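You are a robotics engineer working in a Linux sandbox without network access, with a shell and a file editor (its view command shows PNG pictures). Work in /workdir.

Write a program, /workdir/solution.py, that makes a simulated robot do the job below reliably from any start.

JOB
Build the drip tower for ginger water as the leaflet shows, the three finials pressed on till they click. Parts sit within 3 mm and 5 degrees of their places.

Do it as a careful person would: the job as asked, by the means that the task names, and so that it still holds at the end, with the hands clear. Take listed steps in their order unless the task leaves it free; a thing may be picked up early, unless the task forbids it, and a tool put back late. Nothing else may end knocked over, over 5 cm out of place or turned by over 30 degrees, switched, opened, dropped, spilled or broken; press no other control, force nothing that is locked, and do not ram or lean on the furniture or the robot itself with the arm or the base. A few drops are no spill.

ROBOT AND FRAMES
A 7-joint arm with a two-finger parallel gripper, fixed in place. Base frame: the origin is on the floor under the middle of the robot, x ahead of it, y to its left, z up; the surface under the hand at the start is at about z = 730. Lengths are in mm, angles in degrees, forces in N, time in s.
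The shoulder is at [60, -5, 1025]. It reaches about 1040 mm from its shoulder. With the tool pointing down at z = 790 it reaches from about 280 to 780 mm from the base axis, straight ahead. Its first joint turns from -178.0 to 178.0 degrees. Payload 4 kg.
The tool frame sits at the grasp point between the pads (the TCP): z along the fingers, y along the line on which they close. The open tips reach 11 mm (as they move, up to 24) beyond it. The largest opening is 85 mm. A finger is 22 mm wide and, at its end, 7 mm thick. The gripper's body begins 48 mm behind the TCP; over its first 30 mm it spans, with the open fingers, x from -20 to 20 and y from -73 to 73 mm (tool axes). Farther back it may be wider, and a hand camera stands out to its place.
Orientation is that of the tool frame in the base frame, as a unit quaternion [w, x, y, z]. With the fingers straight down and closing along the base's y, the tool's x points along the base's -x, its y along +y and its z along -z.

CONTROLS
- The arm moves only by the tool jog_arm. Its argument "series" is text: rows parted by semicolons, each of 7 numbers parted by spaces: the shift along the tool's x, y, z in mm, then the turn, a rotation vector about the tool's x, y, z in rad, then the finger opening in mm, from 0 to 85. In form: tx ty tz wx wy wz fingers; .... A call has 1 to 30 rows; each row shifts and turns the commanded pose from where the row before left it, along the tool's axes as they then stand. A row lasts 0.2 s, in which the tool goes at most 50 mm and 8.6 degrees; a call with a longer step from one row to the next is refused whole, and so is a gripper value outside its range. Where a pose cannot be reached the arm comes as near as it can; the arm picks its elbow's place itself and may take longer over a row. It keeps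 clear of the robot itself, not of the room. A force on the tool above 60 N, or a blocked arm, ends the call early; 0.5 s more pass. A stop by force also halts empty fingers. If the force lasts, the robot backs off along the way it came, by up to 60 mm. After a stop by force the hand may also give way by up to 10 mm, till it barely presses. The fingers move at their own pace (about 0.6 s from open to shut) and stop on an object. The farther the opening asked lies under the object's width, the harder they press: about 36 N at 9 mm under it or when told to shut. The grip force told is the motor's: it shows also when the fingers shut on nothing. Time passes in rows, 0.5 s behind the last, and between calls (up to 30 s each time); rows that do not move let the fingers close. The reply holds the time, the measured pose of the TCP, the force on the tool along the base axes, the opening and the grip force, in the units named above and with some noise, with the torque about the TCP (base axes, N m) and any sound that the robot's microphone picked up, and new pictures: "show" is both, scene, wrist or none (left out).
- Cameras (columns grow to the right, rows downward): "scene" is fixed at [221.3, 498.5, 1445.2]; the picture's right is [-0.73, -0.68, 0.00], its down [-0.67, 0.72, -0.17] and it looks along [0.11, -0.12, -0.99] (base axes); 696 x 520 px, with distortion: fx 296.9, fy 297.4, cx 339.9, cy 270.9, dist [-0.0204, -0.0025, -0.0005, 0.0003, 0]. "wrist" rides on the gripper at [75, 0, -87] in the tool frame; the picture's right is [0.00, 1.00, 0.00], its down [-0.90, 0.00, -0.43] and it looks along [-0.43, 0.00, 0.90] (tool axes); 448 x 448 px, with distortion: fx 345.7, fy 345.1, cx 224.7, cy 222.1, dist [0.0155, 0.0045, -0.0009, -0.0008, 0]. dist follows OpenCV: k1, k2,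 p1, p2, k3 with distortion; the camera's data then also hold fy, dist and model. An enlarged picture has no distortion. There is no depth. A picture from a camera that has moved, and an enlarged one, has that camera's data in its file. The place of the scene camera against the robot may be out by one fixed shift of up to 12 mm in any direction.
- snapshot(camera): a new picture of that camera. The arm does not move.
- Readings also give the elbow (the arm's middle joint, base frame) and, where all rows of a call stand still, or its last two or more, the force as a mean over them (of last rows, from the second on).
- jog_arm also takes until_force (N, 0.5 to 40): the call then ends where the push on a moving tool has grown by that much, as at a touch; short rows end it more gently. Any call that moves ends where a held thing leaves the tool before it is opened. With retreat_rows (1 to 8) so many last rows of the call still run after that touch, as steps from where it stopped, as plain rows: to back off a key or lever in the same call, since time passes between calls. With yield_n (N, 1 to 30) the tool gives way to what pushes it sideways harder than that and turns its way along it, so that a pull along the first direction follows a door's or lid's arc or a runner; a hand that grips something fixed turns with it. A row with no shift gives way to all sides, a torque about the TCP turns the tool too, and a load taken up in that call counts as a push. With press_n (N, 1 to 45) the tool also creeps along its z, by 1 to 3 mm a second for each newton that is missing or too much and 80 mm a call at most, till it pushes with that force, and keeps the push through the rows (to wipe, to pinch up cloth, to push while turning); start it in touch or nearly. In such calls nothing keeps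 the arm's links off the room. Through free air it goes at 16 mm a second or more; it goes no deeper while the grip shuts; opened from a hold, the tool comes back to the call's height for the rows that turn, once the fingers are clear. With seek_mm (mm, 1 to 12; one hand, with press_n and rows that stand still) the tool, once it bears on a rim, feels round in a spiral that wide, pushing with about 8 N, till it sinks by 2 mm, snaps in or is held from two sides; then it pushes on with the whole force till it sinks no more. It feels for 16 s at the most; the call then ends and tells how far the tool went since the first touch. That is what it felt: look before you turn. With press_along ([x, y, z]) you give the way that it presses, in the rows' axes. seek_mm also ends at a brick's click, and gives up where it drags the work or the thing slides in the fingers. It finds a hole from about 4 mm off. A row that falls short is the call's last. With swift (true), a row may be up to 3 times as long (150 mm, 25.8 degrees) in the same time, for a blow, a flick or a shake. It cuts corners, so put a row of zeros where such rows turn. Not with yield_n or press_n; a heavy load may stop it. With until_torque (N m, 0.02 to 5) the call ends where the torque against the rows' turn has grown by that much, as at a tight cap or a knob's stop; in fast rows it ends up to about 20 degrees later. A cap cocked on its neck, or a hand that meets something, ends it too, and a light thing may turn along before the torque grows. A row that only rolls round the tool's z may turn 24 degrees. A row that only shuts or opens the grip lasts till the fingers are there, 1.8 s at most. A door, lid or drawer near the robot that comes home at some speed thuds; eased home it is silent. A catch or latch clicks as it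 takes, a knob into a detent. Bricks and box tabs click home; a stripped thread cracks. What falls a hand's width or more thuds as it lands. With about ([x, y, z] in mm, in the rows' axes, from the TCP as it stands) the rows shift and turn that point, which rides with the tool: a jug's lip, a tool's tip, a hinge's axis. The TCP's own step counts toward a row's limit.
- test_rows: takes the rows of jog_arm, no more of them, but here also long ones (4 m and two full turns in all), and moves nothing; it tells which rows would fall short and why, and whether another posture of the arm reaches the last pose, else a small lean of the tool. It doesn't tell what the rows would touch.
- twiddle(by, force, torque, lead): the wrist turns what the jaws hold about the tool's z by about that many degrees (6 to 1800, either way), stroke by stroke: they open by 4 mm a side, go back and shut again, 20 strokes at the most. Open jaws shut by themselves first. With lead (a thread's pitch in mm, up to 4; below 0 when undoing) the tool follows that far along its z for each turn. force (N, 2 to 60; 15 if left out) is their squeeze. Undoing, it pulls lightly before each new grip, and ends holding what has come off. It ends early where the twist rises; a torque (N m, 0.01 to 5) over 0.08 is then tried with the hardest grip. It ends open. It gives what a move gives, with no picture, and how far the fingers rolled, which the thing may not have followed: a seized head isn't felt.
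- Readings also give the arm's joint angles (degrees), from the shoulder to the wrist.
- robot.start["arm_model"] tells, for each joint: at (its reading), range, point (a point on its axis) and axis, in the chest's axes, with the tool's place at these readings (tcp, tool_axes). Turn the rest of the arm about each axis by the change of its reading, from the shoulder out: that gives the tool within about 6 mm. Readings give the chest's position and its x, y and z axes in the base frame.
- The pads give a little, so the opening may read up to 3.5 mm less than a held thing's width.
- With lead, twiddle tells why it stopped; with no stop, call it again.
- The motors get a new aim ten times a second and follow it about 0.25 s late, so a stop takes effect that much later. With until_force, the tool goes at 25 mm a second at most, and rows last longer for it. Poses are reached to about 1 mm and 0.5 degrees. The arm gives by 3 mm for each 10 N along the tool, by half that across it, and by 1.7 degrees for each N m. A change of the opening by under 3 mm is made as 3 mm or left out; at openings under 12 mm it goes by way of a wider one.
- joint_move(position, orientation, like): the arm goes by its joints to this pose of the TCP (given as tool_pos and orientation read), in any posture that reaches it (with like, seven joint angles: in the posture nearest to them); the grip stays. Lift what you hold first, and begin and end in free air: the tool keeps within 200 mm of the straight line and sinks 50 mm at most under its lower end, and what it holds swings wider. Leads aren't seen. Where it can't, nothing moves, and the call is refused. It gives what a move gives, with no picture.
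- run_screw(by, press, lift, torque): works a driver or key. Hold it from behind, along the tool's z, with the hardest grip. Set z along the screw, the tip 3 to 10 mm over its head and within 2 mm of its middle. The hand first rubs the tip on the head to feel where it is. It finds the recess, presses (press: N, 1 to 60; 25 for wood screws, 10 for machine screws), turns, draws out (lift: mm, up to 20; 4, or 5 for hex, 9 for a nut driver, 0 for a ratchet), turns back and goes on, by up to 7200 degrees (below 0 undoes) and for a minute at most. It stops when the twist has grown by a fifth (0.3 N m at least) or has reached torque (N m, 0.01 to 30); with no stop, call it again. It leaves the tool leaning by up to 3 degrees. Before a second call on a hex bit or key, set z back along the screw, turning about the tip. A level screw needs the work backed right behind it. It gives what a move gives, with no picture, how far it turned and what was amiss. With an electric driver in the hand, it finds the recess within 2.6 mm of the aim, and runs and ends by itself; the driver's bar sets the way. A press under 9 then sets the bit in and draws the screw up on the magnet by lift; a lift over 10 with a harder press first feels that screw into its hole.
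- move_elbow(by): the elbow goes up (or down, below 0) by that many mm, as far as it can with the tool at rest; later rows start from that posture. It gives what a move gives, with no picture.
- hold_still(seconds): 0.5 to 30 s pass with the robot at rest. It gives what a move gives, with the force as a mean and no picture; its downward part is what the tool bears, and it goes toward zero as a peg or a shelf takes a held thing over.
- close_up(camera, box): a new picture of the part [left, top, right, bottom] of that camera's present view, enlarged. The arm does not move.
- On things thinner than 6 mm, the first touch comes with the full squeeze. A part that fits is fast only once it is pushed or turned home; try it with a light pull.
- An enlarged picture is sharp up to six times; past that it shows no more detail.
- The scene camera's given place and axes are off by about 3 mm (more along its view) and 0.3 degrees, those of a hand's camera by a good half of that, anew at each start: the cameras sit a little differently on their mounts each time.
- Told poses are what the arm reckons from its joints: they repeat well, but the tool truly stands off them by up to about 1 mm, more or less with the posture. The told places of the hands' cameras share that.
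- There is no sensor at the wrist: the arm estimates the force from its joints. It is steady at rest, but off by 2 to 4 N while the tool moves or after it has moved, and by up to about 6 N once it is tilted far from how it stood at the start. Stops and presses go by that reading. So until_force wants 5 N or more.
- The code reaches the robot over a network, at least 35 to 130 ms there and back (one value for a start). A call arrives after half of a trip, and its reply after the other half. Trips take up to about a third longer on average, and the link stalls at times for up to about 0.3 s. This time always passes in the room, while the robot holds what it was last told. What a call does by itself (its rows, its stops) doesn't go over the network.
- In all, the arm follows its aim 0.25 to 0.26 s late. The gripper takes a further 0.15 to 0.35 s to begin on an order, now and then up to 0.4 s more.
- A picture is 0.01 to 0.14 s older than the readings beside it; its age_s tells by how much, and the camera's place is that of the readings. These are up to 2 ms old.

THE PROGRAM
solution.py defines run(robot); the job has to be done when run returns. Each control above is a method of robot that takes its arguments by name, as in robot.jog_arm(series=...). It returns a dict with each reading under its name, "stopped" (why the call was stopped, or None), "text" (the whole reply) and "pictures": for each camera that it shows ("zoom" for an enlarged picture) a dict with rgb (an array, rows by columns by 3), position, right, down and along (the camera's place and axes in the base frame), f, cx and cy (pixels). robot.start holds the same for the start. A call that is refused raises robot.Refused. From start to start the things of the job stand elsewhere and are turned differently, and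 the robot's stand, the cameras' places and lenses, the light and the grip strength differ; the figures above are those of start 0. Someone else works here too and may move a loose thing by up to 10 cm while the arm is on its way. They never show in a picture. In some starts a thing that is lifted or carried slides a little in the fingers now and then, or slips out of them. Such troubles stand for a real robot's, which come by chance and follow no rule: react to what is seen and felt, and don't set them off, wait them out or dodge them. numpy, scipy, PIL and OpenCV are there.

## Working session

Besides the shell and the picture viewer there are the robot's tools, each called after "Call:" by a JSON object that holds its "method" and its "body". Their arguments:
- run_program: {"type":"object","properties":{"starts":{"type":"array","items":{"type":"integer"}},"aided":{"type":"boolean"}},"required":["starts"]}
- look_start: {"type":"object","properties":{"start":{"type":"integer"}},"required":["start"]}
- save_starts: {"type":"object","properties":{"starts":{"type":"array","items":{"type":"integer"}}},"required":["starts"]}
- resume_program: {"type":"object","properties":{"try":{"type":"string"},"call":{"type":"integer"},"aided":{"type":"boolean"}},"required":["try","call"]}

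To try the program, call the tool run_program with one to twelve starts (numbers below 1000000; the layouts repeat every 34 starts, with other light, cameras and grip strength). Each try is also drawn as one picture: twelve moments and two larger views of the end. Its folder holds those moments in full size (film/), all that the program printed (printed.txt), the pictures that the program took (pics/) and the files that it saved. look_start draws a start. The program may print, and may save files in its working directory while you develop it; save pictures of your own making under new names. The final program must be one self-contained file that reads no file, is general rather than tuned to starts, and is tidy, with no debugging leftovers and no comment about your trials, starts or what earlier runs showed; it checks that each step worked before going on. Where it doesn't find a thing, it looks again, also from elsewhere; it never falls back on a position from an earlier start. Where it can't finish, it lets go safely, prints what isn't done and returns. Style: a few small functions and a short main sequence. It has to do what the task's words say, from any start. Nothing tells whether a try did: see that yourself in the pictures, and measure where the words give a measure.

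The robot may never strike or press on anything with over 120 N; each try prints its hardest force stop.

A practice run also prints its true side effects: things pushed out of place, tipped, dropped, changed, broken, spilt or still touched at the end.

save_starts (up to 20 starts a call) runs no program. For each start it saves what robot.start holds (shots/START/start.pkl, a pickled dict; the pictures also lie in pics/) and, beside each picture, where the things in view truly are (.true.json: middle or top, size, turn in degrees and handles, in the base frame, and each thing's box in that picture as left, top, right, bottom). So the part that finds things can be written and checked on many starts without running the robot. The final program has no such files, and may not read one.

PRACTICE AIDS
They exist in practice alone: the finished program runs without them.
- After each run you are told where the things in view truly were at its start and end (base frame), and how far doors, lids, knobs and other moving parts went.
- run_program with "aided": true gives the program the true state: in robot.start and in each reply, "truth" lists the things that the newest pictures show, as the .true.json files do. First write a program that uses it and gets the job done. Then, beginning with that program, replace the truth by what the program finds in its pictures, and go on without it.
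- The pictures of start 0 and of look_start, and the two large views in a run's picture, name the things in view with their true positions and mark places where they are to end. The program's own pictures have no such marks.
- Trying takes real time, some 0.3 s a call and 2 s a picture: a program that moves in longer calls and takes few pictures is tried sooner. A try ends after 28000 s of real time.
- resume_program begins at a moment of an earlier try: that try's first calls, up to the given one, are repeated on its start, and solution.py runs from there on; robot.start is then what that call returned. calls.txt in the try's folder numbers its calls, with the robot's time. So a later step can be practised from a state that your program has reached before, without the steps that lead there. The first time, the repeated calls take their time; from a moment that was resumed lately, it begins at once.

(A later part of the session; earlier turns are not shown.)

```bash
cd /workdir && cat src/a_shapes.py src/b_vision.py
```

```text
"""Builds the drip tower: finds the parts with the hand camera and sets them together in the leaflet's order.

Lengths are in mm. A pose is a 4 x 4 matrix; a part's z runs up its axis from its lowest point.
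"""
from collections import Counter
from copy import copy
from functools import lru_cache
from itertools import islice, product

import cv2
import numpy as np
from scipy.ndimage import distance_transform_edt, maximum_filter
from scipy.optimize import least_squares
from scipy.spatial import ConvexHull
from scipy.spatial.transform import Rotation

TABLE = 730.0
UP = np.array([0.0, 0.0, 1.0])


class Trouble(Exception):
    """A step that did not work."""


LOG = open("log.txt", "w")  # DEV
np.set_printoptions(precision=1, suppress=True, linewidth=200)  # DEV
def log(*a): print(*a, file=LOG, flush=True)  # DEV


# ---------------------------------------------------------------- poses

def pose(at=(0, 0, 0), turn=np.eye(3)):
    result = np.eye(4)
    result[:3, :3], result[:3, 3] = turn, at
    return result


def spin(axes, *degrees):
    return pose(turn=Rotation.from_euler(axes, degrees[0] if len(axes) == 1 else degrees, degrees=True).as_matrix())


def carry(by, points):
    return np.asarray(points, float) @ by[:3, :3].T + by[:3, 3]


def inverse(of):
    return pose(-of[:3, :3].T @ of[:3, 3], of[:3, :3].T)


def shifted(of, by):
    return pose(of[:3, 3] + by, of[:3, :3])


def twist(six):
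    return pose(six[:3], Rotation.from_rotvec(six[3:]).as_matrix())


def unit(vectors):
    return vectors / (np.linalg.norm(vectors, axis=-1, keepdims=True) + 1e-9)


def apart(point, other):
    return np.linalg.norm((point - other)[:2])


def bearing(vector):
    return np.degrees(np.arctan2(vector[1], vector[0]))


def slant(of):
    return np.degrees(np.arccos(np.clip(of[2, 2], -1, 1)))


def on_its_side(of):
    return 15 < slant(of) < 165


def circle(radius, height, spacing=1.5):
    """Points on a level circle, and its outward directions there."""
    angles = np.linspace(0, 2 * np.pi, max(16, int(2 * np.pi * radius / spacing)), endpoint=False)
    out = np.c_[np.cos(angles), np.sin(angles), 0 * angles]
    return out * radius + height * UP, out


# ---------------------------------------------------------------- shapes

class Round:
    """A turned part. Its profile of (radius, height) runs from the foot outwards, up and back to the axis.

    rim is the circle that shows best from above; grips are heights for the finger tips, the best first.
    """
    CELL, MARGIN = 0.25, 30

    def __init__(self, name, colour, profile, rim, grips=()):
        self.name, self.colour, self.rim, self.grips = name, colour, rim, grips
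        self.profile = np.array(profile, float)
        self.radius, self.height = self.profile.max(0)
        self.middle = UP * self.height / 2
        self.reach = np.hypot(self.radius, self.height / 2)
        self.normals = unit(np.diff(self.profile, axis=0)[:, ::-1] * [1, -1])
        size = (np.array([self.height + 2 * self.MARGIN, self.radius + self.MARGIN]) / self.CELL).astype(int)
        corners = np.round((self.profile + [0, self.MARGIN]) / self.CELL).astype(np.int32)
        solid = cv2.fillPoly(np.zeros(size, np.uint8), [corners], 1)
        self.field = (distance_transform_edt(1 - solid) - distance_transform_edt(solid)) * self.CELL

    def distance(self, points):
        cells = np.stack([points[..., 2] + self.MARGIN, np.hypot(points[..., 0], points[..., 1])], -1) / self.CELL
        kept = np.clip(cells, 0, np.array(self.field.shape) - 1)
        index = (kept + 0.49).astype(int)
        return self.field[index[..., 0], index[..., 1]] + np.linalg.norm(cells - kept, axis=-1) * self.CELL

    def edges(self, eye):
        """Points and directions of the creases and outlines that face the eye."""
        points, directions = [], []
        for (radius, height), before, after in zip(self.profile[1:-1], self.normals[:-1], self.normals[1:]):
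            ring, out = circle(radius, height)
            sight = eye - ring
            first, second = (((n[0] * out + n[1] * UP) * sight).sum(1) > 0 for n in (before, after))
            shown = (first != second) | ((before @ after < 0.87) & (first | (self.colour == "glass")))
            points.append(ring[shown])
            directions.append(np.cross(UP, out[shown]))
        for start, end, (across, upward) in zip(self.profile[:-1], self.profile[1:], self.normals):
            cosine = (across * start[0] - upward * (eye[2] - start[1])) / (across * np.hypot(*eye[:2]) + 1e-9)
            length = np.linalg.norm(end - start)
            if across > 0.1 and abs(cosine) < 0.97 and length > 1.5:
                line = start + np.outer((np.arange(int(length / 1.5)) + 0.5) / int(length / 1.5), end - start)
                for angle in np.arctan2(eye[1], eye[0]) + np.arccos(cosine) * np.array([1, -1]):
                    plane = np.array([[np.cos(angle), np.sin(angle), 0], UP])
                    points.append(line @ plane)
                    directions.append(np.tile((end - start) @ plane / length, (len(line), 1)))
        return np.vstack(points), np.vstack(directions)

    def skin(self, eye):
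        """Points that face the eye and show the part's colour."""
        points = [np.zeros((0, 3))]
        for start, end, (across, upward) in zip(self.profile[:-1], self.profile[1:], self.normals):
            count = int(np.linalg.norm(end - start) / 4) + 1
            for radius, height in start + np.outer((np.arange(count) + 0.5) / count, end - start):
                if radius > min(self.radius * 0.85, self.radius - 7 * (self.radius < 23)) and across > -0.1:
                    ring, out = circle(radius, height, 6)
                    points.append(ring[((across * out + upward * UP) * unit(eye - ring)).sum(1) > 0.4])
        return np.vstack(points)

    def hull(self):
        """Points all over the outside."""
        heights = np.linspace(0, self.height, int(self.height / 10) + 2)
        return np.vstack([circle(self.width_at(height) / 2, height, 12)[0] for height in heights])

    def width_at(self, height):
        row = self.field[int((height + self.MARGIN) / self.CELL)]
        return 2 * self.CELL * np.flatnonzero(row <= 0.3).max()

    def lying(self):
        """The poses in which it can lie on its side on the table, its middle over the origin."""
        outline = np.vstack([self.profile, self.profile * [-1, 1]])
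        hull, poses = ConvexHull(outline), []
        for ends, (across, upward, offset) in zip(outline[hull.simplices], hull.equations):
            if across > 0.5 and np.linalg.norm(ends[0] - ends[1]) > max(9, self.height / 6):
                turn = spin("y", np.degrees(np.arctan2(across, -upward)))
                poses.append(shifted(turn, (TABLE - offset) * UP - carry(turn, self.middle) * [1, 1, 0]))
        return poses


class Plate:
    """A flat part with round corners; holes are (x, y, radius, chamfer), the large one first."""

    def __init__(self, name, colour, size, holes=(), corner=12):
        self.name, self.colour, self.holes = name, colour, holes
        self.size, self.height = np.array(size, float), size[2]
        self.middle = UP * self.height / 2
        self.reach = self.radius = np.linalg.norm(self.size) / 2 - 4
        ring, out = circle(corner, self.height)
        points, outs = [ring + np.sign(out) * (self.size / 2 - corner)], [out]
        for out in np.array([[1, 0, 0], [0, 1, 0], [-1, 0, 0], [0, -1, 0]]):
            along = np.cross(UP, out)
            half = abs(along) @ self.size / 2 - corner - 1
            points.append(out * self.size / 2 + np.outer(np.arange(-half, half, 2.5), along) + self.height * UP)
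            outs.append(np.tile(out, (len(points[-1]), 1)))
        self.outline, self.out = np.vstack(points), np.vstack(outs)

    def distance(self, points):
        beyond = abs(points - self.middle) - self.size / 2
        result = np.linalg.norm(np.maximum(beyond, 0), axis=-1) + np.minimum(beyond.max(-1), 0)
        for x, y, radius, _ in self.holes[:1]:
            inside = np.maximum(radius - np.hypot(points[..., 0] - x, points[..., 1] - y), 0)
            result = np.where(inside > 0, np.hypot(inside, np.maximum(result, 0)), result)
        return result

    def edges(self, eye):
        facing = (self.out * unit(eye - self.outline)).sum(1) > 0.1
        points, outs = [self.outline, self.outline[facing] - self.height * UP], [self.out, self.out[facing]]
        for x, y, radius, chamfer in self.holes:
            for ring, out in (circle(radius, self.height - chamfer, 1), circle(radius + chamfer, self.height, 2)):
                points.append(ring + [x, y, 0])
                outs.append(out)
        return np.vstack(points), np.cross(UP, np.vstack(outs))

    def skin(self, eye):
        grid = np.stack(np.meshgrid(*(np.linspace(4 - half, half - 4, 9) for half in self.size[:2] / 2), self.height), -1)
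        points = grid.reshape(-1, 3)
        for x, y, radius, _ in self.holes:
            points = points[np.hypot(points[:, 0] - x, points[:, 1] - y) > radius + 4]
        return points

    def hull(self):
        return np.vstack([self.outline[::5], self.outline[::5] - self.height * UP])


def basket(name, colour, top):
    return Round(name, colour, [(0, 0), (21.9, 0), (22.9, 1), (22.9, 6), (27.05, 6), (27.05, top - 0.6), (26.5, top), (24.7, top),
                                (23.5, top - 1.2), (23.5, top - 8), (0, top - 8)], rim=(27, top), grips=(top - 16, top - 12))


AXIS = np.array([0.0, -15.0, 0.0])
POST_PLACES = [AXIS + carry(spin("z", angle), [60, 0, 0]) for angle in (90, 210, 330)]
POST_HOLES = [(x, y, 5.45, 1.1) for x, y, _ in POST_PLACES]

BASE = Plate("base", "neutral", (156, 140, 22), [(0, -15, 29.8, 1.2)] + POST_HOLES)
DECK = Plate("deck", "wood", (132, 118, 12), [(0, -15, 18, 1.2)] + POST_HOLES)
RACK = Plate("rack", "neutral", (215, 137, 34), corner=5)
LEAFLET = Plate("leaflet", "neutral", (440, 310, 6))
CARAFE = Round("carafe", "glass", [(0, 0), (29.1, 0), (29.1, 45), (27, 62), (25.2, 62), (27, 45), (27, 4), (0, 4)],
               rim=(26.6, 62), grips=(28, 36))
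PALE_POST = Round("pale post", "pale wood", [(0, 0), (4, 0), (5, 1), (5, 14), (9, 14), (9, 99), (5, 99), (5, 122), (4, 123), (0, 123)],
                  rim=(9, 99), grips=(70, 82, 55))
DARK_POST = Round("dark post", "dark wood", [(0, 0), (9, 0), (9, 122), (5, 122), (5, 143), (4, 144), (0, 144)],
                  rim=(9, 122), grips=(93, 105, 78))
FUNNEL = Round("funnel", "neutral", [(0, 0), (4, 0), (17.4, 18), (17.4, 28), (27.05, 28), (27.05, 55.4), (26.5, 56), (24.7, 56),
                                     (23.5, 54.8), (23.5, 32), (0, 32)], rim=(27, 56), grips=(35, 42))
FILTER = Round("filter disc", "neutral", [(0, 0), (22.5, 0), (22.5, 2.5), (6.4, 2.5), (6.4, 16), (5.4, 17), (0, 17)],
               rim=(22.5, 2.5), grips=(10,))
GINGER = basket("ginger basket", "magenta", 34)
CUMIN = basket("cumin basket", "green", 26)
LEMON = basket("lemon peel basket", "gold", 26)
FINIAL = Round("finial", "gold", [(0, 12), (5.3, 12), (5.3, 1.1), (6.4, 0), (9.8, 0), (10.6, 0.8), (10.6, 16.2), (4, 21), (0, 22)],
               rim=(10.6, 16), grips=(4, 7))
VALVE = Round("valve", "gold", [(0, 0), (2.5, 0), (17.4, 18.5), (17.4, 28), (20.9, 28), (20.9, 47.4), (20.3, 48), (11.9, 48),
                                (10.6, 46.7), (10.6, 34), (0, 34)], rim=(20.8, 48), grips=(32, 37))
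TANK = Round("tank", "glass", [(0, 0), (9.7, 0), (9.7, 12), (23, 12), (28.9, 18), (28.9, 74), (25.8, 74), (25.8, 18), (0, 18)],
             rim=(28.9, 74), grips=(44, 54))
LID = Round("lid", "wood", [(0, 0), (24, 0), (25, 1), (25, 6), (29.3, 6), (29.3, 14), (8, 14), (10.9, 25), (8.2, 28), (0, 28)],
            rim=(29.3, 14), grips=(17, 20))
RING = Round("ring", "neutral", [(0, 0), (29, 0), (29, 18), (11.5, 18), (10.3, 16.8), (10.3, 1), (0, 1)], rim=(29, 18))

# The leaflet's steps: the part, the place of its foot in the base's frame, and how far it slides into or onto its seat.
STEPS = [(CARAFE, AXIS + 18 * UP, 4),
         *[(PALE_POST, place + 8 * UP, 14) for place in POST_PLACES],
         (DECK, 107 * UP, 24),
         (FUNNEL, AXIS + 91 * UP, 28),
         (FILTER, AXIS + 123 * UP, 24),
         (GINGER, AXIS + 141 * UP, 6),
         (CUMIN, AXIS + 169 * UP, 6),
         (LEMON, AXIS + 189 * UP, 6),
         *[(DARK_POST, place + 119 * UP, 12) for place in POST_PLACES],
         (DECK, 241 * UP, 22),
         *[(FINIAL, place + 253 * UP, 10) for place in POST_PLACES],
         (VALVE, AXIS + 225 * UP, 28),
         (TANK, AXIS + 261 * UP, 12),
         (LID, AXIS + 327 * UP, 6)]
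DROPS = {FILTER: 14}  # how high over its seat a part is let go where the fingers have no room to follow it in
PARTS = [shape for shape, _, _ in STEPS]
STOCK = Counter([BASE, RACK, RING] + PARTS)
POSTS = (PALE_POST, DARK_POST)
RACK_PLACES = [(side * x, y, 0) for side in (1, -1) for x in (-83.5, -33.5, 16.5) for y in (-31, 31)]
NESTS = {  # how high over the table a part stands in a holder
    (RACK, PALE_POST): 20, (RACK, DARK_POST): 12, (RACK, FUNNEL): 6, (RACK, VALVE): 6, (RING, TANK): 1}


class Thing:
    """A shape at a pose."""

    def __init__(self, shape, at):
        self.shape, self.pose = shape, at

    @property
    def middle(self):
        return carry(self.pose, self.shape.middle)

    def moved(self, by):
        return Thing(self.shape, by @ self.pose)

    def distance(self, points):
        return self.shape.distance(carry(inverse(self.pose), points))

    def covers(self, point, margin):
        """Whether the point lies in the thing's bulk, or over or under it."""
        plumb = point * [1, 1, 0] + np.outer(TABLE + np.arange(0, 280, 5), UP)
        local = carry(inverse(self.pose), plumb) - self.shape.middle
        if isinstance(self.shape, Plate):
            return (abs(local) < self.shape.size / 2 + [margin, margin, 3]).all(1).any()
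        return ((np.hypot(*local.T[:2]) < self.shape.radius + margin) & (abs(local[:, 2]) < self.shape.height / 2 + 3)).any()


# ---------------------------------------------------------------- pictures

CAMERA = np.array([75.0, 0.0, -87.0])  # in the tool's frame
NEUTRAL = (0.18, -0.14)  # log of red / green and of blue / green of a grey thing, less the table's
HUES = {"table": (142, 40, 0.11), "gold": (-84, 19, 0.25), "wood": (-56, 19, 0.2), "magenta": (20, 40, 0.3), "green": (-140, 35, 0.3)}


def table_tint(pictures):
    """The log of the table's colour in this light: it is the bluest large thing in view."""
    pixels = np.log(np.vstack([cv2.blur(p["rgb"], (3, 3))[::4, ::4].reshape(-1, 3) for p in pictures]) + 10.0)
    pixels = pixels[pixels[:, 1] > np.log(70)]
    blueness = pixels[:, 2] - pixels[:, 0]
    return np.median(pixels[blueness > np.percentile(blueness, 88) - 0.15], axis=0)


def beyond_table(table, points):
    """How far the points lie outside the table, which is given by the lines of its edges."""
    return (points[..., :2] @ table[:, :2].T + table[:, 2]).max(-1)


def sample(image, pixels):
    flat = pixels.reshape(-1, 2).astype(np.float32)
    padded = np.pad(flat, ((0, 512 - len(flat) % 512), (0, 0))).reshape(-1, 512, 2)
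    values = cv2.remap(image, padded, None, cv2.INTER_LINEAR)
    return values.reshape(-1, *image.shape[2:])[:len(flat)].reshape(*pixels.shape[:-1], *image.shape[2:])


class View:
    """A picture freed of distortion, with its camera's pose and the pixels that the fingers leave free."""

    def __init__(self, picture, tool, opening, tint, offset, correction):
        self.lens = np.array([[picture["f"], 0, picture["cx"]], [0, picture.get("fy", picture["f"]), picture["cy"]], [0, 0, 1]])
        rgb = picture["rgb"].astype(np.float32)
        if "dist" in picture:
            maps = cv2.initUndistortRectifyMap(self.lens, np.array(picture["dist"]), None, self.lens, rgb.shape[1::-1], cv2.CV_32F)
            rgb = np.maximum(cv2.remap(rgb, *maps, cv2.INTER_CUBIC, borderMode=cv2.BORDER_REPLICATE), 0)
        self.rgb, self.tint, self.cache = rgb, tint, {}
        axes = Rotation.from_matrix(np.c_[picture["right"], picture["down"], picture["along"]]).as_matrix()
        self.told = pose(picture["position"] - offset, axes)
        self.camera = self.told if correction is None else self.told @ correction
        self.free = np.pad(np.ones(np.array(rgb.shape[:2]) - 8, np.float32), 4)
        for corners, wide in finger_blocks(opening):
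            self.blank(carry(tool, prism(corners, wide, 20)))

    @property
    def eye(self):
        return self.camera[:3, 3]

    def project(self, points):
        seen = carry(inverse(self.camera), points) @ self.lens.T
        return seen[..., :2] / np.maximum(seen[..., 2:], 5)

    def pixel_size(self, point):
        return max(carry(inverse(self.camera), point)[2], 20) / self.lens[0, 0]

    def without(self, things, table):
        """The picture with these things blanked out, and with them all that lies beyond the table's edges."""
        rows, columns = np.indices(self.free.shape)
        rays = np.dstack([columns, rows, np.ones_like(rows)]) @ (self.camera[:3, :3] @ np.linalg.inv(self.lens)).T
        spots = self.eye + rays * (TABLE - self.eye[2]) / np.minimum(rays[..., 2:], -0.01)
        view = copy(self)
        view.free, view.cache = self.free * (beyond_table(table, spots) < 0), {}
        for thing in things:
            view.blank(carry(thing.pose, thing.shape.hull()))
        return view

    def blank(self, points):
        points = points[carry(inverse(self.camera), points)[:, 2] > 5]
        if len(points):
            corners = np.clip(self.project(points[:, None] + 1.5 * np.r_[np.eye(3), -np.eye(3)]), -5000, 5000)
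            cv2.fillConvexPoly(self.free, cv2.convexHull(corners.reshape(-1, 2).astype(np.int32)), 0)

    def gradients(self, blur):
        """The colour's slopes along columns and rows, in units of the picture's grain."""
        if ("slope", blur) not in self.cache:
            image = np.sqrt(cv2.GaussianBlur(self.rgb, (0, 0), blur) + 25)
            slopes = [cv2.Sobel(image, cv2.CV_32F, *order) for order in ((1, 0), (0, 1))]
            grain = np.percentile(np.sqrt((slopes[0] ** 2 + slopes[1] ** 2).sum(2))[self.rgb.max(2) > 50], 35) + 0.02
            self.cache["slope", blur] = [slope / grain for slope in slopes]
        return self.cache["slope", blur]

    def edge_ways(self, blur):
        """Cosine and sine of twice each pixel's edge angle, fading where there is no edge."""
        if ("way", blur) not in self.cache:
            x, y = self.gradients(blur)
            xx, yy, xy = (x * x).sum(2), (y * y).sum(2), (x * y).sum(2)
            self.cache["way", blur] = np.dstack([xx - yy, 2 * xy]) * (self.free / (xx + yy + 9))[..., None]
        return self.cache["way", blur]

    def colour(self, name):
        """How much each pixel is of this colour, from 0 to 1."""
        if name not in self.cache:
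            red, green, blue = cv2.split(np.log(cv2.GaussianBlur(self.rgb, (0, 0), 0.7) + 10) - np.float32(self.tint))
            u, v = red - green - NEUTRAL[0], blue - green - NEUTRAL[1]
            if name == "neutral":
                match = np.clip((0.13 - np.hypot(u, v)) / 0.05, 0, 1) * (green > -1.15)
            elif name == "no table":
                match = np.clip(np.maximum(red - green, green - blue) / 0.1, 0, 1)
            elif name == "glass":
                match = np.clip((0.32 - np.hypot(u + 0.08, v - 0.05)) / 0.1, 0, 1)
            else:
                hue, spread, least = HUES[name.split()[-1]]
                off = abs((np.degrees(np.arctan2(v, u)) - hue + 180) % 360 - 180)
                match = np.clip((spread - off) / 6 + 0.5, 0, 1) * np.clip(np.hypot(u, v) / least * 2 - 1, 0, 1)
                darkness = np.clip((u - 0.15 * green - 0.4) / 0.08, 0, 1)
                match *= {"pale wood": 1 - darkness, "dark wood": darkness}.get(name, 1)
            self.cache[name] = (match * self.free).astype(np.float32)
        return self.cache[name]


# ---------------------------------------------------------------- fitting shapes to pictures

RAY_STEPS = np.geomspace(2, 260, 50)


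def in_sight(view, points, blockers):
    shown = sample(view.free, view.project(points)) > 0.99
    ways = unit(view.eye - points)
    for thing in blockers:
        near = shown & (np.linalg.norm(np.cross(thing.middle - points, ways), axis=1) < thing.shape.reach + 5)
        if thing.shape.colour != "glass" and near.any():
            shown[near] = thing.distance(points[near, None] + ways[near, None] * RAY_STEPS[:, None]).min(1) > -0.5
    return shown


def outline(view, things, others=()):
    """The visible edge points of the things, and the edges' directions there."""
    edges = [(thing.pose, *thing.shape.edges(carry(inverse(thing.pose), view.eye))) for thing in things]
    points = np.vstack([carry(at, points) for at, points, _ in edges])
    directions = np.vstack([directions @ at[:3, :3].T for at, _, directions in edges])
    shown = in_sight(view, points, {*things, *others})
    return points[shown], directions[shown]


def across_edges(view, points, directions):
    pixels = view.project(points)
    return pixels, unit(view.project(points + 0.2 * directions) - pixels)[:, ::-1] * [1, -1]


def nearest_edges(view, pixels, normals, reach):
    """For each pixel, the offset along its normal to the likeliest edge within reach, and that edge's weight."""
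    steps = np.linspace(-1, 1, 2 * int(min(reach * 2.5 + 2, 30)) + 1) * (reach * 2.5 + 1)
    spots = pixels[:, None] + normals[:, None] * steps[:, None]
    x, y = (sample(slope, spots) for slope in view.gradients(0.9))
    nx, ny = normals[:, :1, None], normals[:, 1:, None]
    over, along = ((x * nx + y * ny) ** 2).sum(2), ((x * ny - y * nx) ** 2).sum(2)
    before, peak, after = np.sqrt(over[:, :-2]), np.sqrt(over[:, 1:-1]), np.sqrt(over[:, 2:])
    offsets = steps[1:-1] + (steps[1] - steps[0]) * (after - before) / (2 * np.maximum(2 * peak - before - after, 1e-6))
    clearness = np.maximum((over - 2 * along) / (over + 6), 0)[:, 1:-1] * (peak > before) * (peak >= after)
    weights = clearness * np.exp(-0.5 * (offsets / reach) ** 2)
    rows, best = np.arange(len(pixels)), (weights * peak ** 0.4).argmax(1)
    return np.where(weights[rows, best] > 0, offsets[rows, best], 0), weights[rows, best]


def refine(views, things, freedom, others=(), axes=np.eye(3), reach=2.0):
    """Draws the things' edges onto the pictures', all as one. freedom: how far they may shift and turn along the axes.

    Returns the move that does it and the share of the edges that the pictures then bear out; the faint edges of glass count more.
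    """
    scale = np.r_[freedom[:3], np.radians(freedom[3:])]
    pivot, change, support = pose(things[0].middle, axes), np.zeros(6), 0.0
    others = [thing for thing in others if thing not in things]

    def move(by):
        return pivot @ twist(by * scale) @ inverse(pivot)

    for step, narrowing in enumerate((1, 1, 0.6, 0.4, 0.25, 0.15, 0.1, 0.1)):
        if step in (0, 3):
            drawn = move(change)
            outlines = [(view, *outline(view, [thing.moved(drawn) for thing in things], others)) for view in views]
        since, *nudged = (move(change + 0.01 * row) @ inverse(drawn) for row in np.eye(7, 6, -1))
        matrix, vector, found = np.eye(6), -change, []
        for view, points, directions in outlines:
            if len(points) >= 8:
                size = view.pixel_size(things[0].middle)
                spread = max(reach * narrowing / size, 0.35 / size, 0.9)
                pixels, normals = across_edges(view, carry(since, points), directions @ since[:3, :3].T)
                offsets, weights = nearest_edges(view, pixels, normals, spread)
                slopes = np.stack([((view.project(carry(by, points)) - pixels) * normals).sum(1) / 0.01 for by in nudged])
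                weighted = slopes * weights / (2 * spread) ** 2
                matrix, vector, found = matrix + weighted @ slopes.T, vector + weighted @ offsets, found + list(weights)
        change, support = change + np.linalg.solve(matrix, vector), sum(found) / max(len(found), 30)
    return move(change), support * (1.5 if things[0].shape.colour == "glass" else 1)


def slide(views, things, span, others=(), axes=np.eye(3)[:2]):
    """Tries the things at every shift within span along the axes; returns the best move and how well the edges agree there."""
    step = max(0.6, span / 25, 1.1 * min(view.pixel_size(things[0].middle) for view in views))
    line = np.arange(-int(span / step), int(span / step) + 1) * step
    shifts = np.stack(np.meshgrid(*[line] * len(axes)), -1).reshape(-1, len(axes)) @ axes
    total, count = np.zeros(len(shifts)), 0
    for view in views:
        points, directions = outline(view, things, others)
        points, directions = (values[::len(points) // 150 + 1] for values in (points, directions))
        if len(points):
            x, y = across_edges(view, points, directions)[1].T
            blur = 0.9 if view.pixel_size(things[0].middle) > 0.33 else 2.0
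            ways = sample(view.edge_ways(blur), view.project(points[:, None] + shifts))
            total, count = total + np.einsum("psc,cp->s", ways, [x * x - y * y, 2 * x * y]), count + len(points)
    return pose(shifts[total.argmax()]), total.max() / max(count, 30)


def colour_share(views, thing, others=()):
    shares = []
    for view in views:
        points = carry(thing.pose, thing.shape.skin(carry(inverse(thing.pose), view.eye)))
        shares += list(sample(view.colour(thing.shape.colour), view.project(points))[in_sight(view, points, {thing, *others})])
    return np.mean(shares) if shares else 0.0
```

```bash
cd /workdir && cat src/c_find.py src/d_hand.py
```

```text
# ---------------------------------------------------------------- finding things

class Chart:
    """A level grid on which the pictures are laid over one another."""

    def __init__(self, views, ahead=1100, cell=2.0):
        self.views, self.cell = views, cell
        self.places = np.stack(np.meshgrid(np.arange(-150, ahead, cell), np.arange(-950, 950, cell), 0), -1)[:, :, 0]

    def index(self, spot):
        return tuple(np.round((spot - self.places[0, 0])[1::-1] / self.cell).astype(int))

    def laid(self, height, layer):
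        """The mean over the pictures of a layer, as it shows at this height."""
        total, count = 0, 0
        for view in self.views:
            plane = view.lens @ inverse(view.camera)[:3] @ np.c_[np.eye(4, 2) * self.cell, [*self.places[0, 0, :2], height, 1]]
            values, free = (cv2.warpPerspective(image, plane, self.places.shape[1::-1], flags=cv2.INTER_LINEAR | cv2.WARP_INVERSE_MAP)
                            for image in (layer(view), view.free))
            total, count = total + np.atleast_3d(values), count + free
        return np.squeeze(total / np.maximum(count, 1)[..., None])

    def colour(self, name, height):
        return self.laid(height, lambda view: view.colour(name))

    def round_mean(self, image, inner, outer, weight=np.ones_like):
        line = np.arange(-int(outer / self.cell), int(outer / self.cell) + 1) * self.cell
        x, y = np.meshgrid(line, line)
        band = np.clip(np.minimum(np.hypot(x, y) - inner, outer - np.hypot(x, y)) / self.cell, 0, 1)
        return cv2.filter2D(image, -1, band * weight(2 * np.arctan2(y, x)) / band.sum())

    def peaks(self, score):
        rows, columns = np.nonzero((score == maximum_filter(score, 9)) & (score > 0.1))
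        return self.places[rows, columns][np.argsort(-score[rows, columns])]

    def rims(self, shape):
        """Where a circle like the shape's rim shows in its colour, the likeliest place first."""
        radius, height = shape.rim

        def ways(view):
            turn = np.radians(2 * bearing(view.camera[:, 0]))
            return view.edge_ways(0.9) @ np.float32([[np.cos(turn), np.sin(turn)], [np.sin(turn), -np.cos(turn)]])

        edges, band = self.laid(TABLE + height + 2, ways), (radius - self.cell, radius + self.cell)
        score = self.round_mean(edges[..., 0], *band, np.cos) + self.round_mean(edges[..., 1], *band, np.sin)
        return self.peaks(score * self.round_mean(maximum_filter(self.colour(shape.colour, TABLE + height), 3), *band))

    def matches(self, image, pattern, span, yaws):
        """The level poses at which a pattern of weights, given as a function of x and y, fits the image best."""
        line = np.arange(-int(span / self.cell), int(span / self.cell) + 1) * self.cell
        grid = np.stack(np.meshgrid(line, line, 0), -1)[:, :, 0]
        scores, turns = np.zeros_like(image), np.zeros_like(image)
        for yaw in yaws:
            score = cv2.filter2D(image, -1, pattern(*np.moveaxis(carry(spin("z", -yaw), grid), -1, 0)[:2]))
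            scores, turns = np.maximum(score, scores), np.where(score > scores, np.float32(yaw), turns)
        for spot in self.peaks(scores):
            yield pose(spot + TABLE * UP) @ spin("z", turns[self.index(spot)])

    def boxes(self, image, length, width):
        def pattern(x, y):
            beyond = np.maximum(abs(x) - length / 2, abs(y) - width / 2)
            inner, outer = (beyond < 0) * (0.25 + (beyond > -10)), (beyond > 0) & (beyond < 10)
            return inner / inner.sum() - outer / outer.sum()

        return self.matches(image, pattern, np.hypot(length, width) / 2 + 16, range(0, 180, 3))

    def patches(self, shape):
        """Where a patch shows against the table that could be the shape on its side, the likeliest place first."""
        height = TABLE + 0.8 * shape.radius
        image = self.laid(height, lambda view: view.colour(shape.colour) * view.colour("no table"))
        return self.boxes(image, 0.8 * max(shape.height, 1.5 * shape.radius), 1.6 * shape.radius)

    def leaflet(self):
        """The leaflet leans back from a long straight foot that has table before it and at both ends."""
        def pattern(x, y):
            around = (abs(x) < 250) & (abs(y) < 30) & ((y < 0) | (abs(x) > 215))
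            sheet = (abs(x) < 205) & (y > 0) & (y < 60)
            return around * (1 + 4 * (y > 0)) / around.sum() - sheet / sheet.sum()

        foot = next(self.matches(2 * self.colour("table", TABLE) - 1, pattern, 260, range(-130, 50, 2)))
        return Thing(LEAFLET, foot @ spin("x", 60) @ pose([0, LEAFLET.size[1] / 2, -LEAFLET.height]))

    def clear_spots(self):
        """The roomiest places within easy reach, each with the radius of the bare table round it."""
        room = distance_transform_edt(self.colour("table", TABLE) > 0.7) * self.cell
        reach = np.linalg.norm((self.places - SHOULDER)[..., :2], axis=-1)
        merit = (room - 0.1 * abs(reach - 530)) * (reach > 350) * (reach < 720)
        return [(spot, room[self.index(spot)]) for spot in self.peaks(merit)[:6]]

    def table_edges(self):
        table = cv2.erode(np.uint8(self.colour("table", TABLE) > 0.6), np.ones((3, 3)))
        _, labels, stats, _ = cv2.connectedComponentsWithStats(table)
        return ConvexHull(self.places[labels == 1 + stats[1:, -1].argmax()][:, :2]).equations


def best_views(views, point, count=4):
    """The sharpest pictures of a point."""
    showing = [view for view in views if sample(view.free, view.project(point + 12 * np.eye(3))).min() > 0.99]
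    showing.sort(key=lambda view: view.pixel_size(point))
    return [view for view in showing[:count] if view.pixel_size(point) < 2 * showing[0].pixel_size(point)]


def freedom_of(thing):
    """How far from a first guess a thing at rest may be, along and about the base axes."""
    if thing.shape is DECK:
        return [4, 4, 4, 4, 4, 4]
    if isinstance(thing.shape, Plate):
        return [4, 4, 0.01, 0.01, 0.01, 3]
    return [3, 3, 0.7, 1.5, 1.5, 8] if on_its_side(thing.pose) else [3, 3, 0.01, 0.01, 0.01, 0.01]


def stands_out(view, thing):
    """How much less of the table shows within the thing's outline than just round it."""
    pixels = view.project(carry(thing.pose, thing.shape.hull()))
    border, middle = pixels[ConvexHull(pixels).vertices], pixels.mean(0)
    within, around = (sample(view.colour("no table"), middle + scale * (border - middle)).mean() for scale in (0.6, 1.2))
    return within - around


def likeness(views, thing, known):
    """How well the pictures bear out the thing's edges and colour, from 0 to about 1."""
    score = np.mean([refine([view], [thing], [0.3, 0.3, 0.01, 0.01, 0.01, 0.01], known, reach=1)[1] for view in views])
    if thing.shape is FINIAL and slant(thing.pose) > 165:
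        score *= 1.25  # its outline is the same either way up, so the edges of its hole must decide
    if slant(thing.pose) > 15:
        score *= min(0.5 + np.mean([stands_out(view, thing) for view in views]), 1.3 if thing.shape.colour == "glass" else 1)
    return score * min(1, 0.1 + 1.3 * colour_share(views, thing, known))


def best_fit(views, guesses, span, known):
    """The best of several guesses at one thing, drawn onto the pictures, after its likeness."""
    views, fits = best_views(views, guesses[0].middle), [(0.0, guesses[0])]
    slid = sorted(((*slide(views, [guess], span, known), guess) for guess in guesses if views), key=lambda entry: -entry[1])
    for move, _, thing in slid[:1 + len(slid) // 12]:
        thing = thing.moved(move)
        for reach in (4, 2):
            thing = thing.moved(refine(views, [thing], freedom_of(thing), known, reach=reach)[0])
        fits.append((likeness(views, thing, known), thing))
    return max(fits, key=lambda fit: fit[0])


def overlap(thing, other):
    """Whether two things would take up the same room."""
    if (thing.shape, other.shape) in NESTS or (other.shape, thing.shape) in NESTS:
        return False
    return thing.covers(other.middle, other.shape.radius * 0.2) or other.covers(thing.middle, thing.shape.radius * 0.2)


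def standing_at(shape, spot, known):
    """The shape upright at a spot, on the table or in its holder."""
    lifts = [NESTS[thing.shape, shape] for thing in known if (thing.shape, shape) in NESTS and thing.covers(spot, 0)]
    return Thing(shape, pose([*spot[:2], TABLE + max(lifts, default=0)]))


def standing_guesses(chart, shape, known):
    """Yields the guesses at one thing after the other, each with the span over which to slide them."""
    if isinstance(shape, Plate):
        lifts, turns = ((0, 11), range(0, 360, 90)) if shape is DECK else ((0,), (0, 180))
        for at in chart.boxes(chart.colour(shape.colour, TABLE + shape.height), *shape.size[:2]):
            yield [Thing(shape, shifted(at, lift * UP) @ spin("z", turn)) for turn in turns for lift in lifts], 8
    elif shape in POSTS:
        for rack in (thing for thing in known if thing.shape is RACK):
            for spot in carry(rack.pose, RACK_PLACES):
                yield [standing_at(shape, spot, known)], 7
    if isinstance(shape, Round):
        for spot in chart.rims(shape):
            yield [standing_at(shape, spot, known)], 4


def fallen_guesses(shape, at):
    """Two lists of guesses at a shape: on its side, turned every way, and on its head."""
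    spot = shifted(at, -at[2, 3] * UP)
    return ([Thing(shape, spot @ spin("z", yaw) @ rest) for rest in shape.lying() for yaw in range(0, 360, 15)],
            [Thing(shape, spot @ pose((TABLE + shape.height) * UP) @ spin("x", 180))])


def likeliest(fits, known, least):
    """The things of those fits, best first, that have room and are still missing from the stock."""
    chosen = []
    for score, thing in sorted(fits, key=lambda fit: -fit[0]):
        present = known + chosen
        if score > least and missing(thing.shape, present) and not any(overlap(thing, other) for other in present):
            chosen.append(thing)
    return chosen


def missing(shape, known):
    return STOCK[shape] - sum(thing.shape is shape for thing in known)


# ---------------------------------------------------------------- the shape and reach of the arm

SHOULDER = np.array([60.0, 0.0, 1025.0])
UPPER_ARM, FOREARM, HAND = 420.8, 314.4, 309.4


def tip_reach(opening):
    """How far the finger tips stand beyond the tool's point at this opening."""
    return np.sqrt(57.0 ** 2 - (opening / 2 - 6.5) ** 2) - 33.0


def finger_blocks(opening):
    """The fingers as outlines of (y, z) in the tool's frame, each with half its width: pad, then links."""
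    half, tip = opening / 2, tip_reach(opening)
    pad = [(half, tip), (half + 7, tip), (half + 7, tip - 5), (half + 13, tip - 8), (half + 13, tip - 38), (half, tip - 38)]
    links = [(half, tip - 38), (half + 28, tip - 43), (58 + 0.4 * half, -72), (42, -92), (6, -60)]
    return [(np.array(corners) * [side, 1], wide) for corners, wide in ((pad, 11), (links, 19)) for side in (1, -1)]


def prism(corners, wide, spacing):
    """Points on an outline of (y, z) that is drawn out along x to both sides."""
    sides = zip(corners, np.roll(corners, -1, 0))
    around = np.vstack([np.linspace(a, b, int(np.linalg.norm(b - a) / spacing) + 1, endpoint=False) for a, b in sides])
    return np.vstack([np.c_[np.full(len(around), x), around] for x in np.linspace(-wide, wide, int(2 * wide / spacing) + 2)])


def block(front, back, wide, low, high):
    corners = np.array([(wide, low), (wide, high), (-wide, high), (-wide, low)], float)
    return prism(corners, abs(front - back) / 2, 12) + [(front + back) / 2, 0, 0]


HAND_BODY = np.vstack([block(30, -30, 42, -48, -100), block(97, 60, 22, -82, -116), block(-38, -58, 19, -85, -120),
                       block(78, 30, 46, -136, -170), *(circle(42, z, 15)[0] for z in range(-100, -350, -22))])


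@lru_cache(maxsize=None)
def hand_points(opening):
    return np.vstack([prism(corners, wide, 6 if wide < 15 else 11) for corners, wide in finger_blocks(opening)] + [HAND_BODY])


def joints_for(tool, spare=0):
    """The joint angles that reach this pose with the elbow up, or None; spare keeps them further from their limits."""
    wrist = tool[:3, 3] - HAND * tool[:3, 2] - SHOULDER
    span = np.linalg.norm(wrist)
    if not 290 < span < 729 - 1.5 * spare or np.hypot(*wrist[:2]) < 90 or abs(bearing(wrist)) > 120:
        return None
    swing = np.arctan2(wrist[1], wrist[0])
    lift = np.arccos(wrist[2] / span) - np.arccos((UPPER_ARM ** 2 + span ** 2 - FOREARM ** 2) / (2 * UPPER_ARM * span))
    bend = np.pi - np.arccos((UPPER_ARM ** 2 + FOREARM ** 2 - span ** 2) / (2 * UPPER_ARM * FOREARM))
    rest = Rotation.from_euler("ZY", [swing, lift + bend]).as_matrix().T @ tool[:3, :3] * [-1, -1, 1]
    angles = np.degrees([swing, lift, 0, bend, -np.arctan2(rest[1, 2], rest[0, 2]), np.arccos(np.clip(rest[2, 2], -1, 1)),
                         -np.arctan2(rest[2, 1], -rest[2, 0])])
    return angles if 12 < angles[5] < 116 - spare and abs(angles[4]) < 120 and abs(angles[6]) < 172 - 4 * spare else None


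def tool_for(angles):
    """The tool's pose at these joint angles, and points along the forearm."""
    swing, lift, _, bend, turn, nod, roll = angles
    elbow = pose(SHOULDER) @ spin("ZY", swing, lift) @ pose(UPPER_ARM * UP) @ spin("y", bend)
    tool = elbow @ pose(FOREARM * UP) @ spin("ZYZ", -turn, nod, 180 - roll) @ pose(HAND * UP)
    return tool, carry(elbow, np.outer(np.linspace(0, FOREARM, 9), UP))


def gap(points, things):
    """The least distance of the points from the things and from the table, as far as it is under 40."""
    rows = np.ascontiguousarray(points.T)
    low, high = rows.min(1), rows.max(1)
    least = min(low[2] - TABLE + 2, 40)
    for thing in things:
        middle, reach = thing.middle, thing.shape.reach + max(least, 0) + 5
        if (middle > low - reach).all() and (middle < high + reach).all():
            near = points[((rows - middle[:, None]) ** 2).sum(0) < reach ** 2]
            least = min(least, thing.distance(near).min(initial=least))
    return least


def clearance(tools, points, things):
    """The least room for the forearm and for points that ride with the tool, over these poses; below 0 out of reach."""
    postures = [joints_for(tool) for tool in tools]
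    if any(angles is None for angles in postures):
        return -50
    forearm = np.vstack([tool_for(angles)[1] for angles in postures[::2]])
    room = min((thing.distance(forearm).min() - 65 for thing in things if thing.middle[2] > 850), default=40)
    return min(room, gap(np.vstack([carry(tool, points) for tool in tools]), things))


# ---------------------------------------------------------------- planning grips and ways

TURNS = np.array([spin("z", angle) for angle in range(0, 360, 15)])


class Hold:
    """A way to hold a part: the tool's pose in the part's frame, the width between the pads, and how awkward it is."""

    def __init__(self, shape, tool, width, cost):
        self.tool, self.width, self.cost = tool, round(width), cost
        self.opening = self.width + (8 if shape is FILTER else 12)


def deck_holds(lean):
    """A deck is pinched between its large hole and an edge, with the pads' lowest corners just clear of its underside."""
    slope, way = np.tan(np.radians(abs(lean))) + 1e-6, 1 if lean > 0 else -1
    behind, ahead = 9.3 * slope, min(22 * np.cos(np.radians(lean)), 9.3 / slope)  # the pad's span in the hole, from that corner
    chord = np.sqrt(18 ** 2 - (behind + ahead) ** 2 / 4)
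    for heading, side, cost in ((0, 74, 0), (90, 66, 0.3), (270, 66, 0.3), (180, 44, 0.8)):
        for flip in (0, 180):
            middle = pose(AXIS) @ spin("z", heading) @ pose([0, (side + chord) / 2, 1.5]) @ spin("z", flip)
            corner = middle @ pose([way * (behind - ahead) / 2, 0, 0]) @ spin("y", 180 - lean)
            yield Hold(DECK, corner @ pose([-11 * way, 0, -tip_reach(side - chord)]), side - chord, cost + (lean / 20) ** 2)


def round_holds(shape, lean):
    """A turned part is held across its axis; leaning pads hold it with their lower corners.

    To be turned over it is held with the middle of the tips, no deeper than keeps them off the table when it is on its side.
    """
    sine, cosine = abs(np.sin(np.radians(lean))), abs(np.cos(np.radians(lean)))
    pinches = [(np.clip(lean / 4, -6, 6), 5, 0)] * (abs(lean) < 75)
    if sine > 0.55:
        pinches.append((0, min(12 * sine ** 2, (shape.radius - 11 * cosine - 2.5 * sine ** 2) / sine), 1))
    for rank, height in enumerate(shape.grips):
        width = max(shape.width_at(level) for level in np.arange(height, min(height + 15, shape.height)))
        for aside, deep, cost in (pinch for pinch in pinches if pinch[1] > 0.3):
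            tool = pose((height + 5) * UP) @ spin("y", 180 - lean) @ pose([-aside, 0, deep - tip_reach(width)])
            yield Hold(shape, tool, width, cost + 0.4 * rank + 0.2 * (lean > 0))


@lru_cache(maxsize=None)
def holds_for(shape):
    if shape is DECK:
        return [hold for lean in sorted(range(-48, 49, 6), key=abs) for hold in deck_holds(lean)]
    return [hold for lean in sorted(range(-144, 145, 8), key=abs) for hold in round_holds(shape, lean)]


def column(tool, height):
    return [shifted(tool, rise * UP) for rise in np.linspace(0, 1, 7) ** 1.5 * height]


def best_tool(hold, part, things, rise, limit=np.inf, avoid=(), spare=3):
    """The cost and the best tool pose for this hold on a part, with room to come and go from straight above.

    There is no pose if none costs less than the limit.
    """
    options, best = [], (limit, None)
    tools = part.pose @ TURNS[:1 if part.shape is DECK else None] @ hold.tool
    tilts, skews = np.degrees(np.arccos(np.clip(-tools[:, 2, 2], -1, 1))), abs(tools[:, 2, 1])
    costs = (tilts / 22) ** 2 + 3 * skews + sum(4 * np.maximum(0, tools[:, :3, 1] @ other[:3, 1]) ** 4 for other in avoid)
    for index in np.flatnonzero((costs < limit) & (skews < 0.25) & (tilts < 100)):
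        angles = joints_for(tools[index], spare)
        if angles is not None and angles[1] > -10 and joints_for(shifted(tools[index], rise * UP), spare) is not None:
            options.append((costs[index] + (angles[6] / 130) ** 2 + max(0, 35 - angles[3]) / 10, tools[index]))
    for cost, tool in sorted(options, key=lambda option: option[0]):
        room = clearance([tool], hand_points(hold.width), things) if cost < best[0] else -50
        if room > spare - 1.5:
            room = min(room, clearance(column(tool, rise), hand_points(hold.opening), things + [part]))
        if room > spare - 1.5 and cost + max(0, 5 - room) < best[0]:
            best = cost + max(0, 5 - room), tool
    return best


def usable_holds(part, things, rise):
    return [hold for hold in holds_for(part.shape) if best_tool(hold, part, things, rise, 40)[1] is not None]


def raised(tool, height):
    """Poses from this one straight up to a height, drawn in towards the shoulder where they would be out of reach."""
    way = [tool]
    while way[-1][2, 3] < height:
        inward = unit((SHOULDER - way[-1][:3, 3]) * [1, 1, 0])
        steps = (shifted(way[-1], 20 * UP + pull * inward) for pull in range(0, 60, 5))
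        way.append(next((step for step in steps if joints_for(step, 2) is not None), None))
        if way[-1] is None:
            return way[:-1]
    return way


def way_between(start, goal, points, things):
    """The lowest clear way: up, across by the joints, and down."""
    ways = []
    for height in range(880, 1240, 40):
        up, down = raised(start, height), raised(goal, height)[::-1]
        ends = [joints_for(up[-1]), joints_for(down[0])]
        if ends[0] is not None and ends[1] is not None:
            count = int(max(abs(ends[1] - ends[0]).max() / 6, np.linalg.norm(up[-1][:3, 3] - down[0][:3, 3]) / 25)) + 2
            across = [tool_for(angles)[0] for angles in np.linspace(*ends, count)]
            lowest = min(carry(tool, points)[:, 2].min() for tool in across) - TABLE - 125
            ways.append((min(lowest, clearance(across, points, things) - 30, clearance(up + down, points, things) - 1), up, across, down))
            if ways[-1][0] >= 0:
                break
    room, *way = max(ways, key=lambda entry: entry[0], default=(-50,))
    if room < -20:
        raise Trouble("there is no clear way for the hand")
    return way
```

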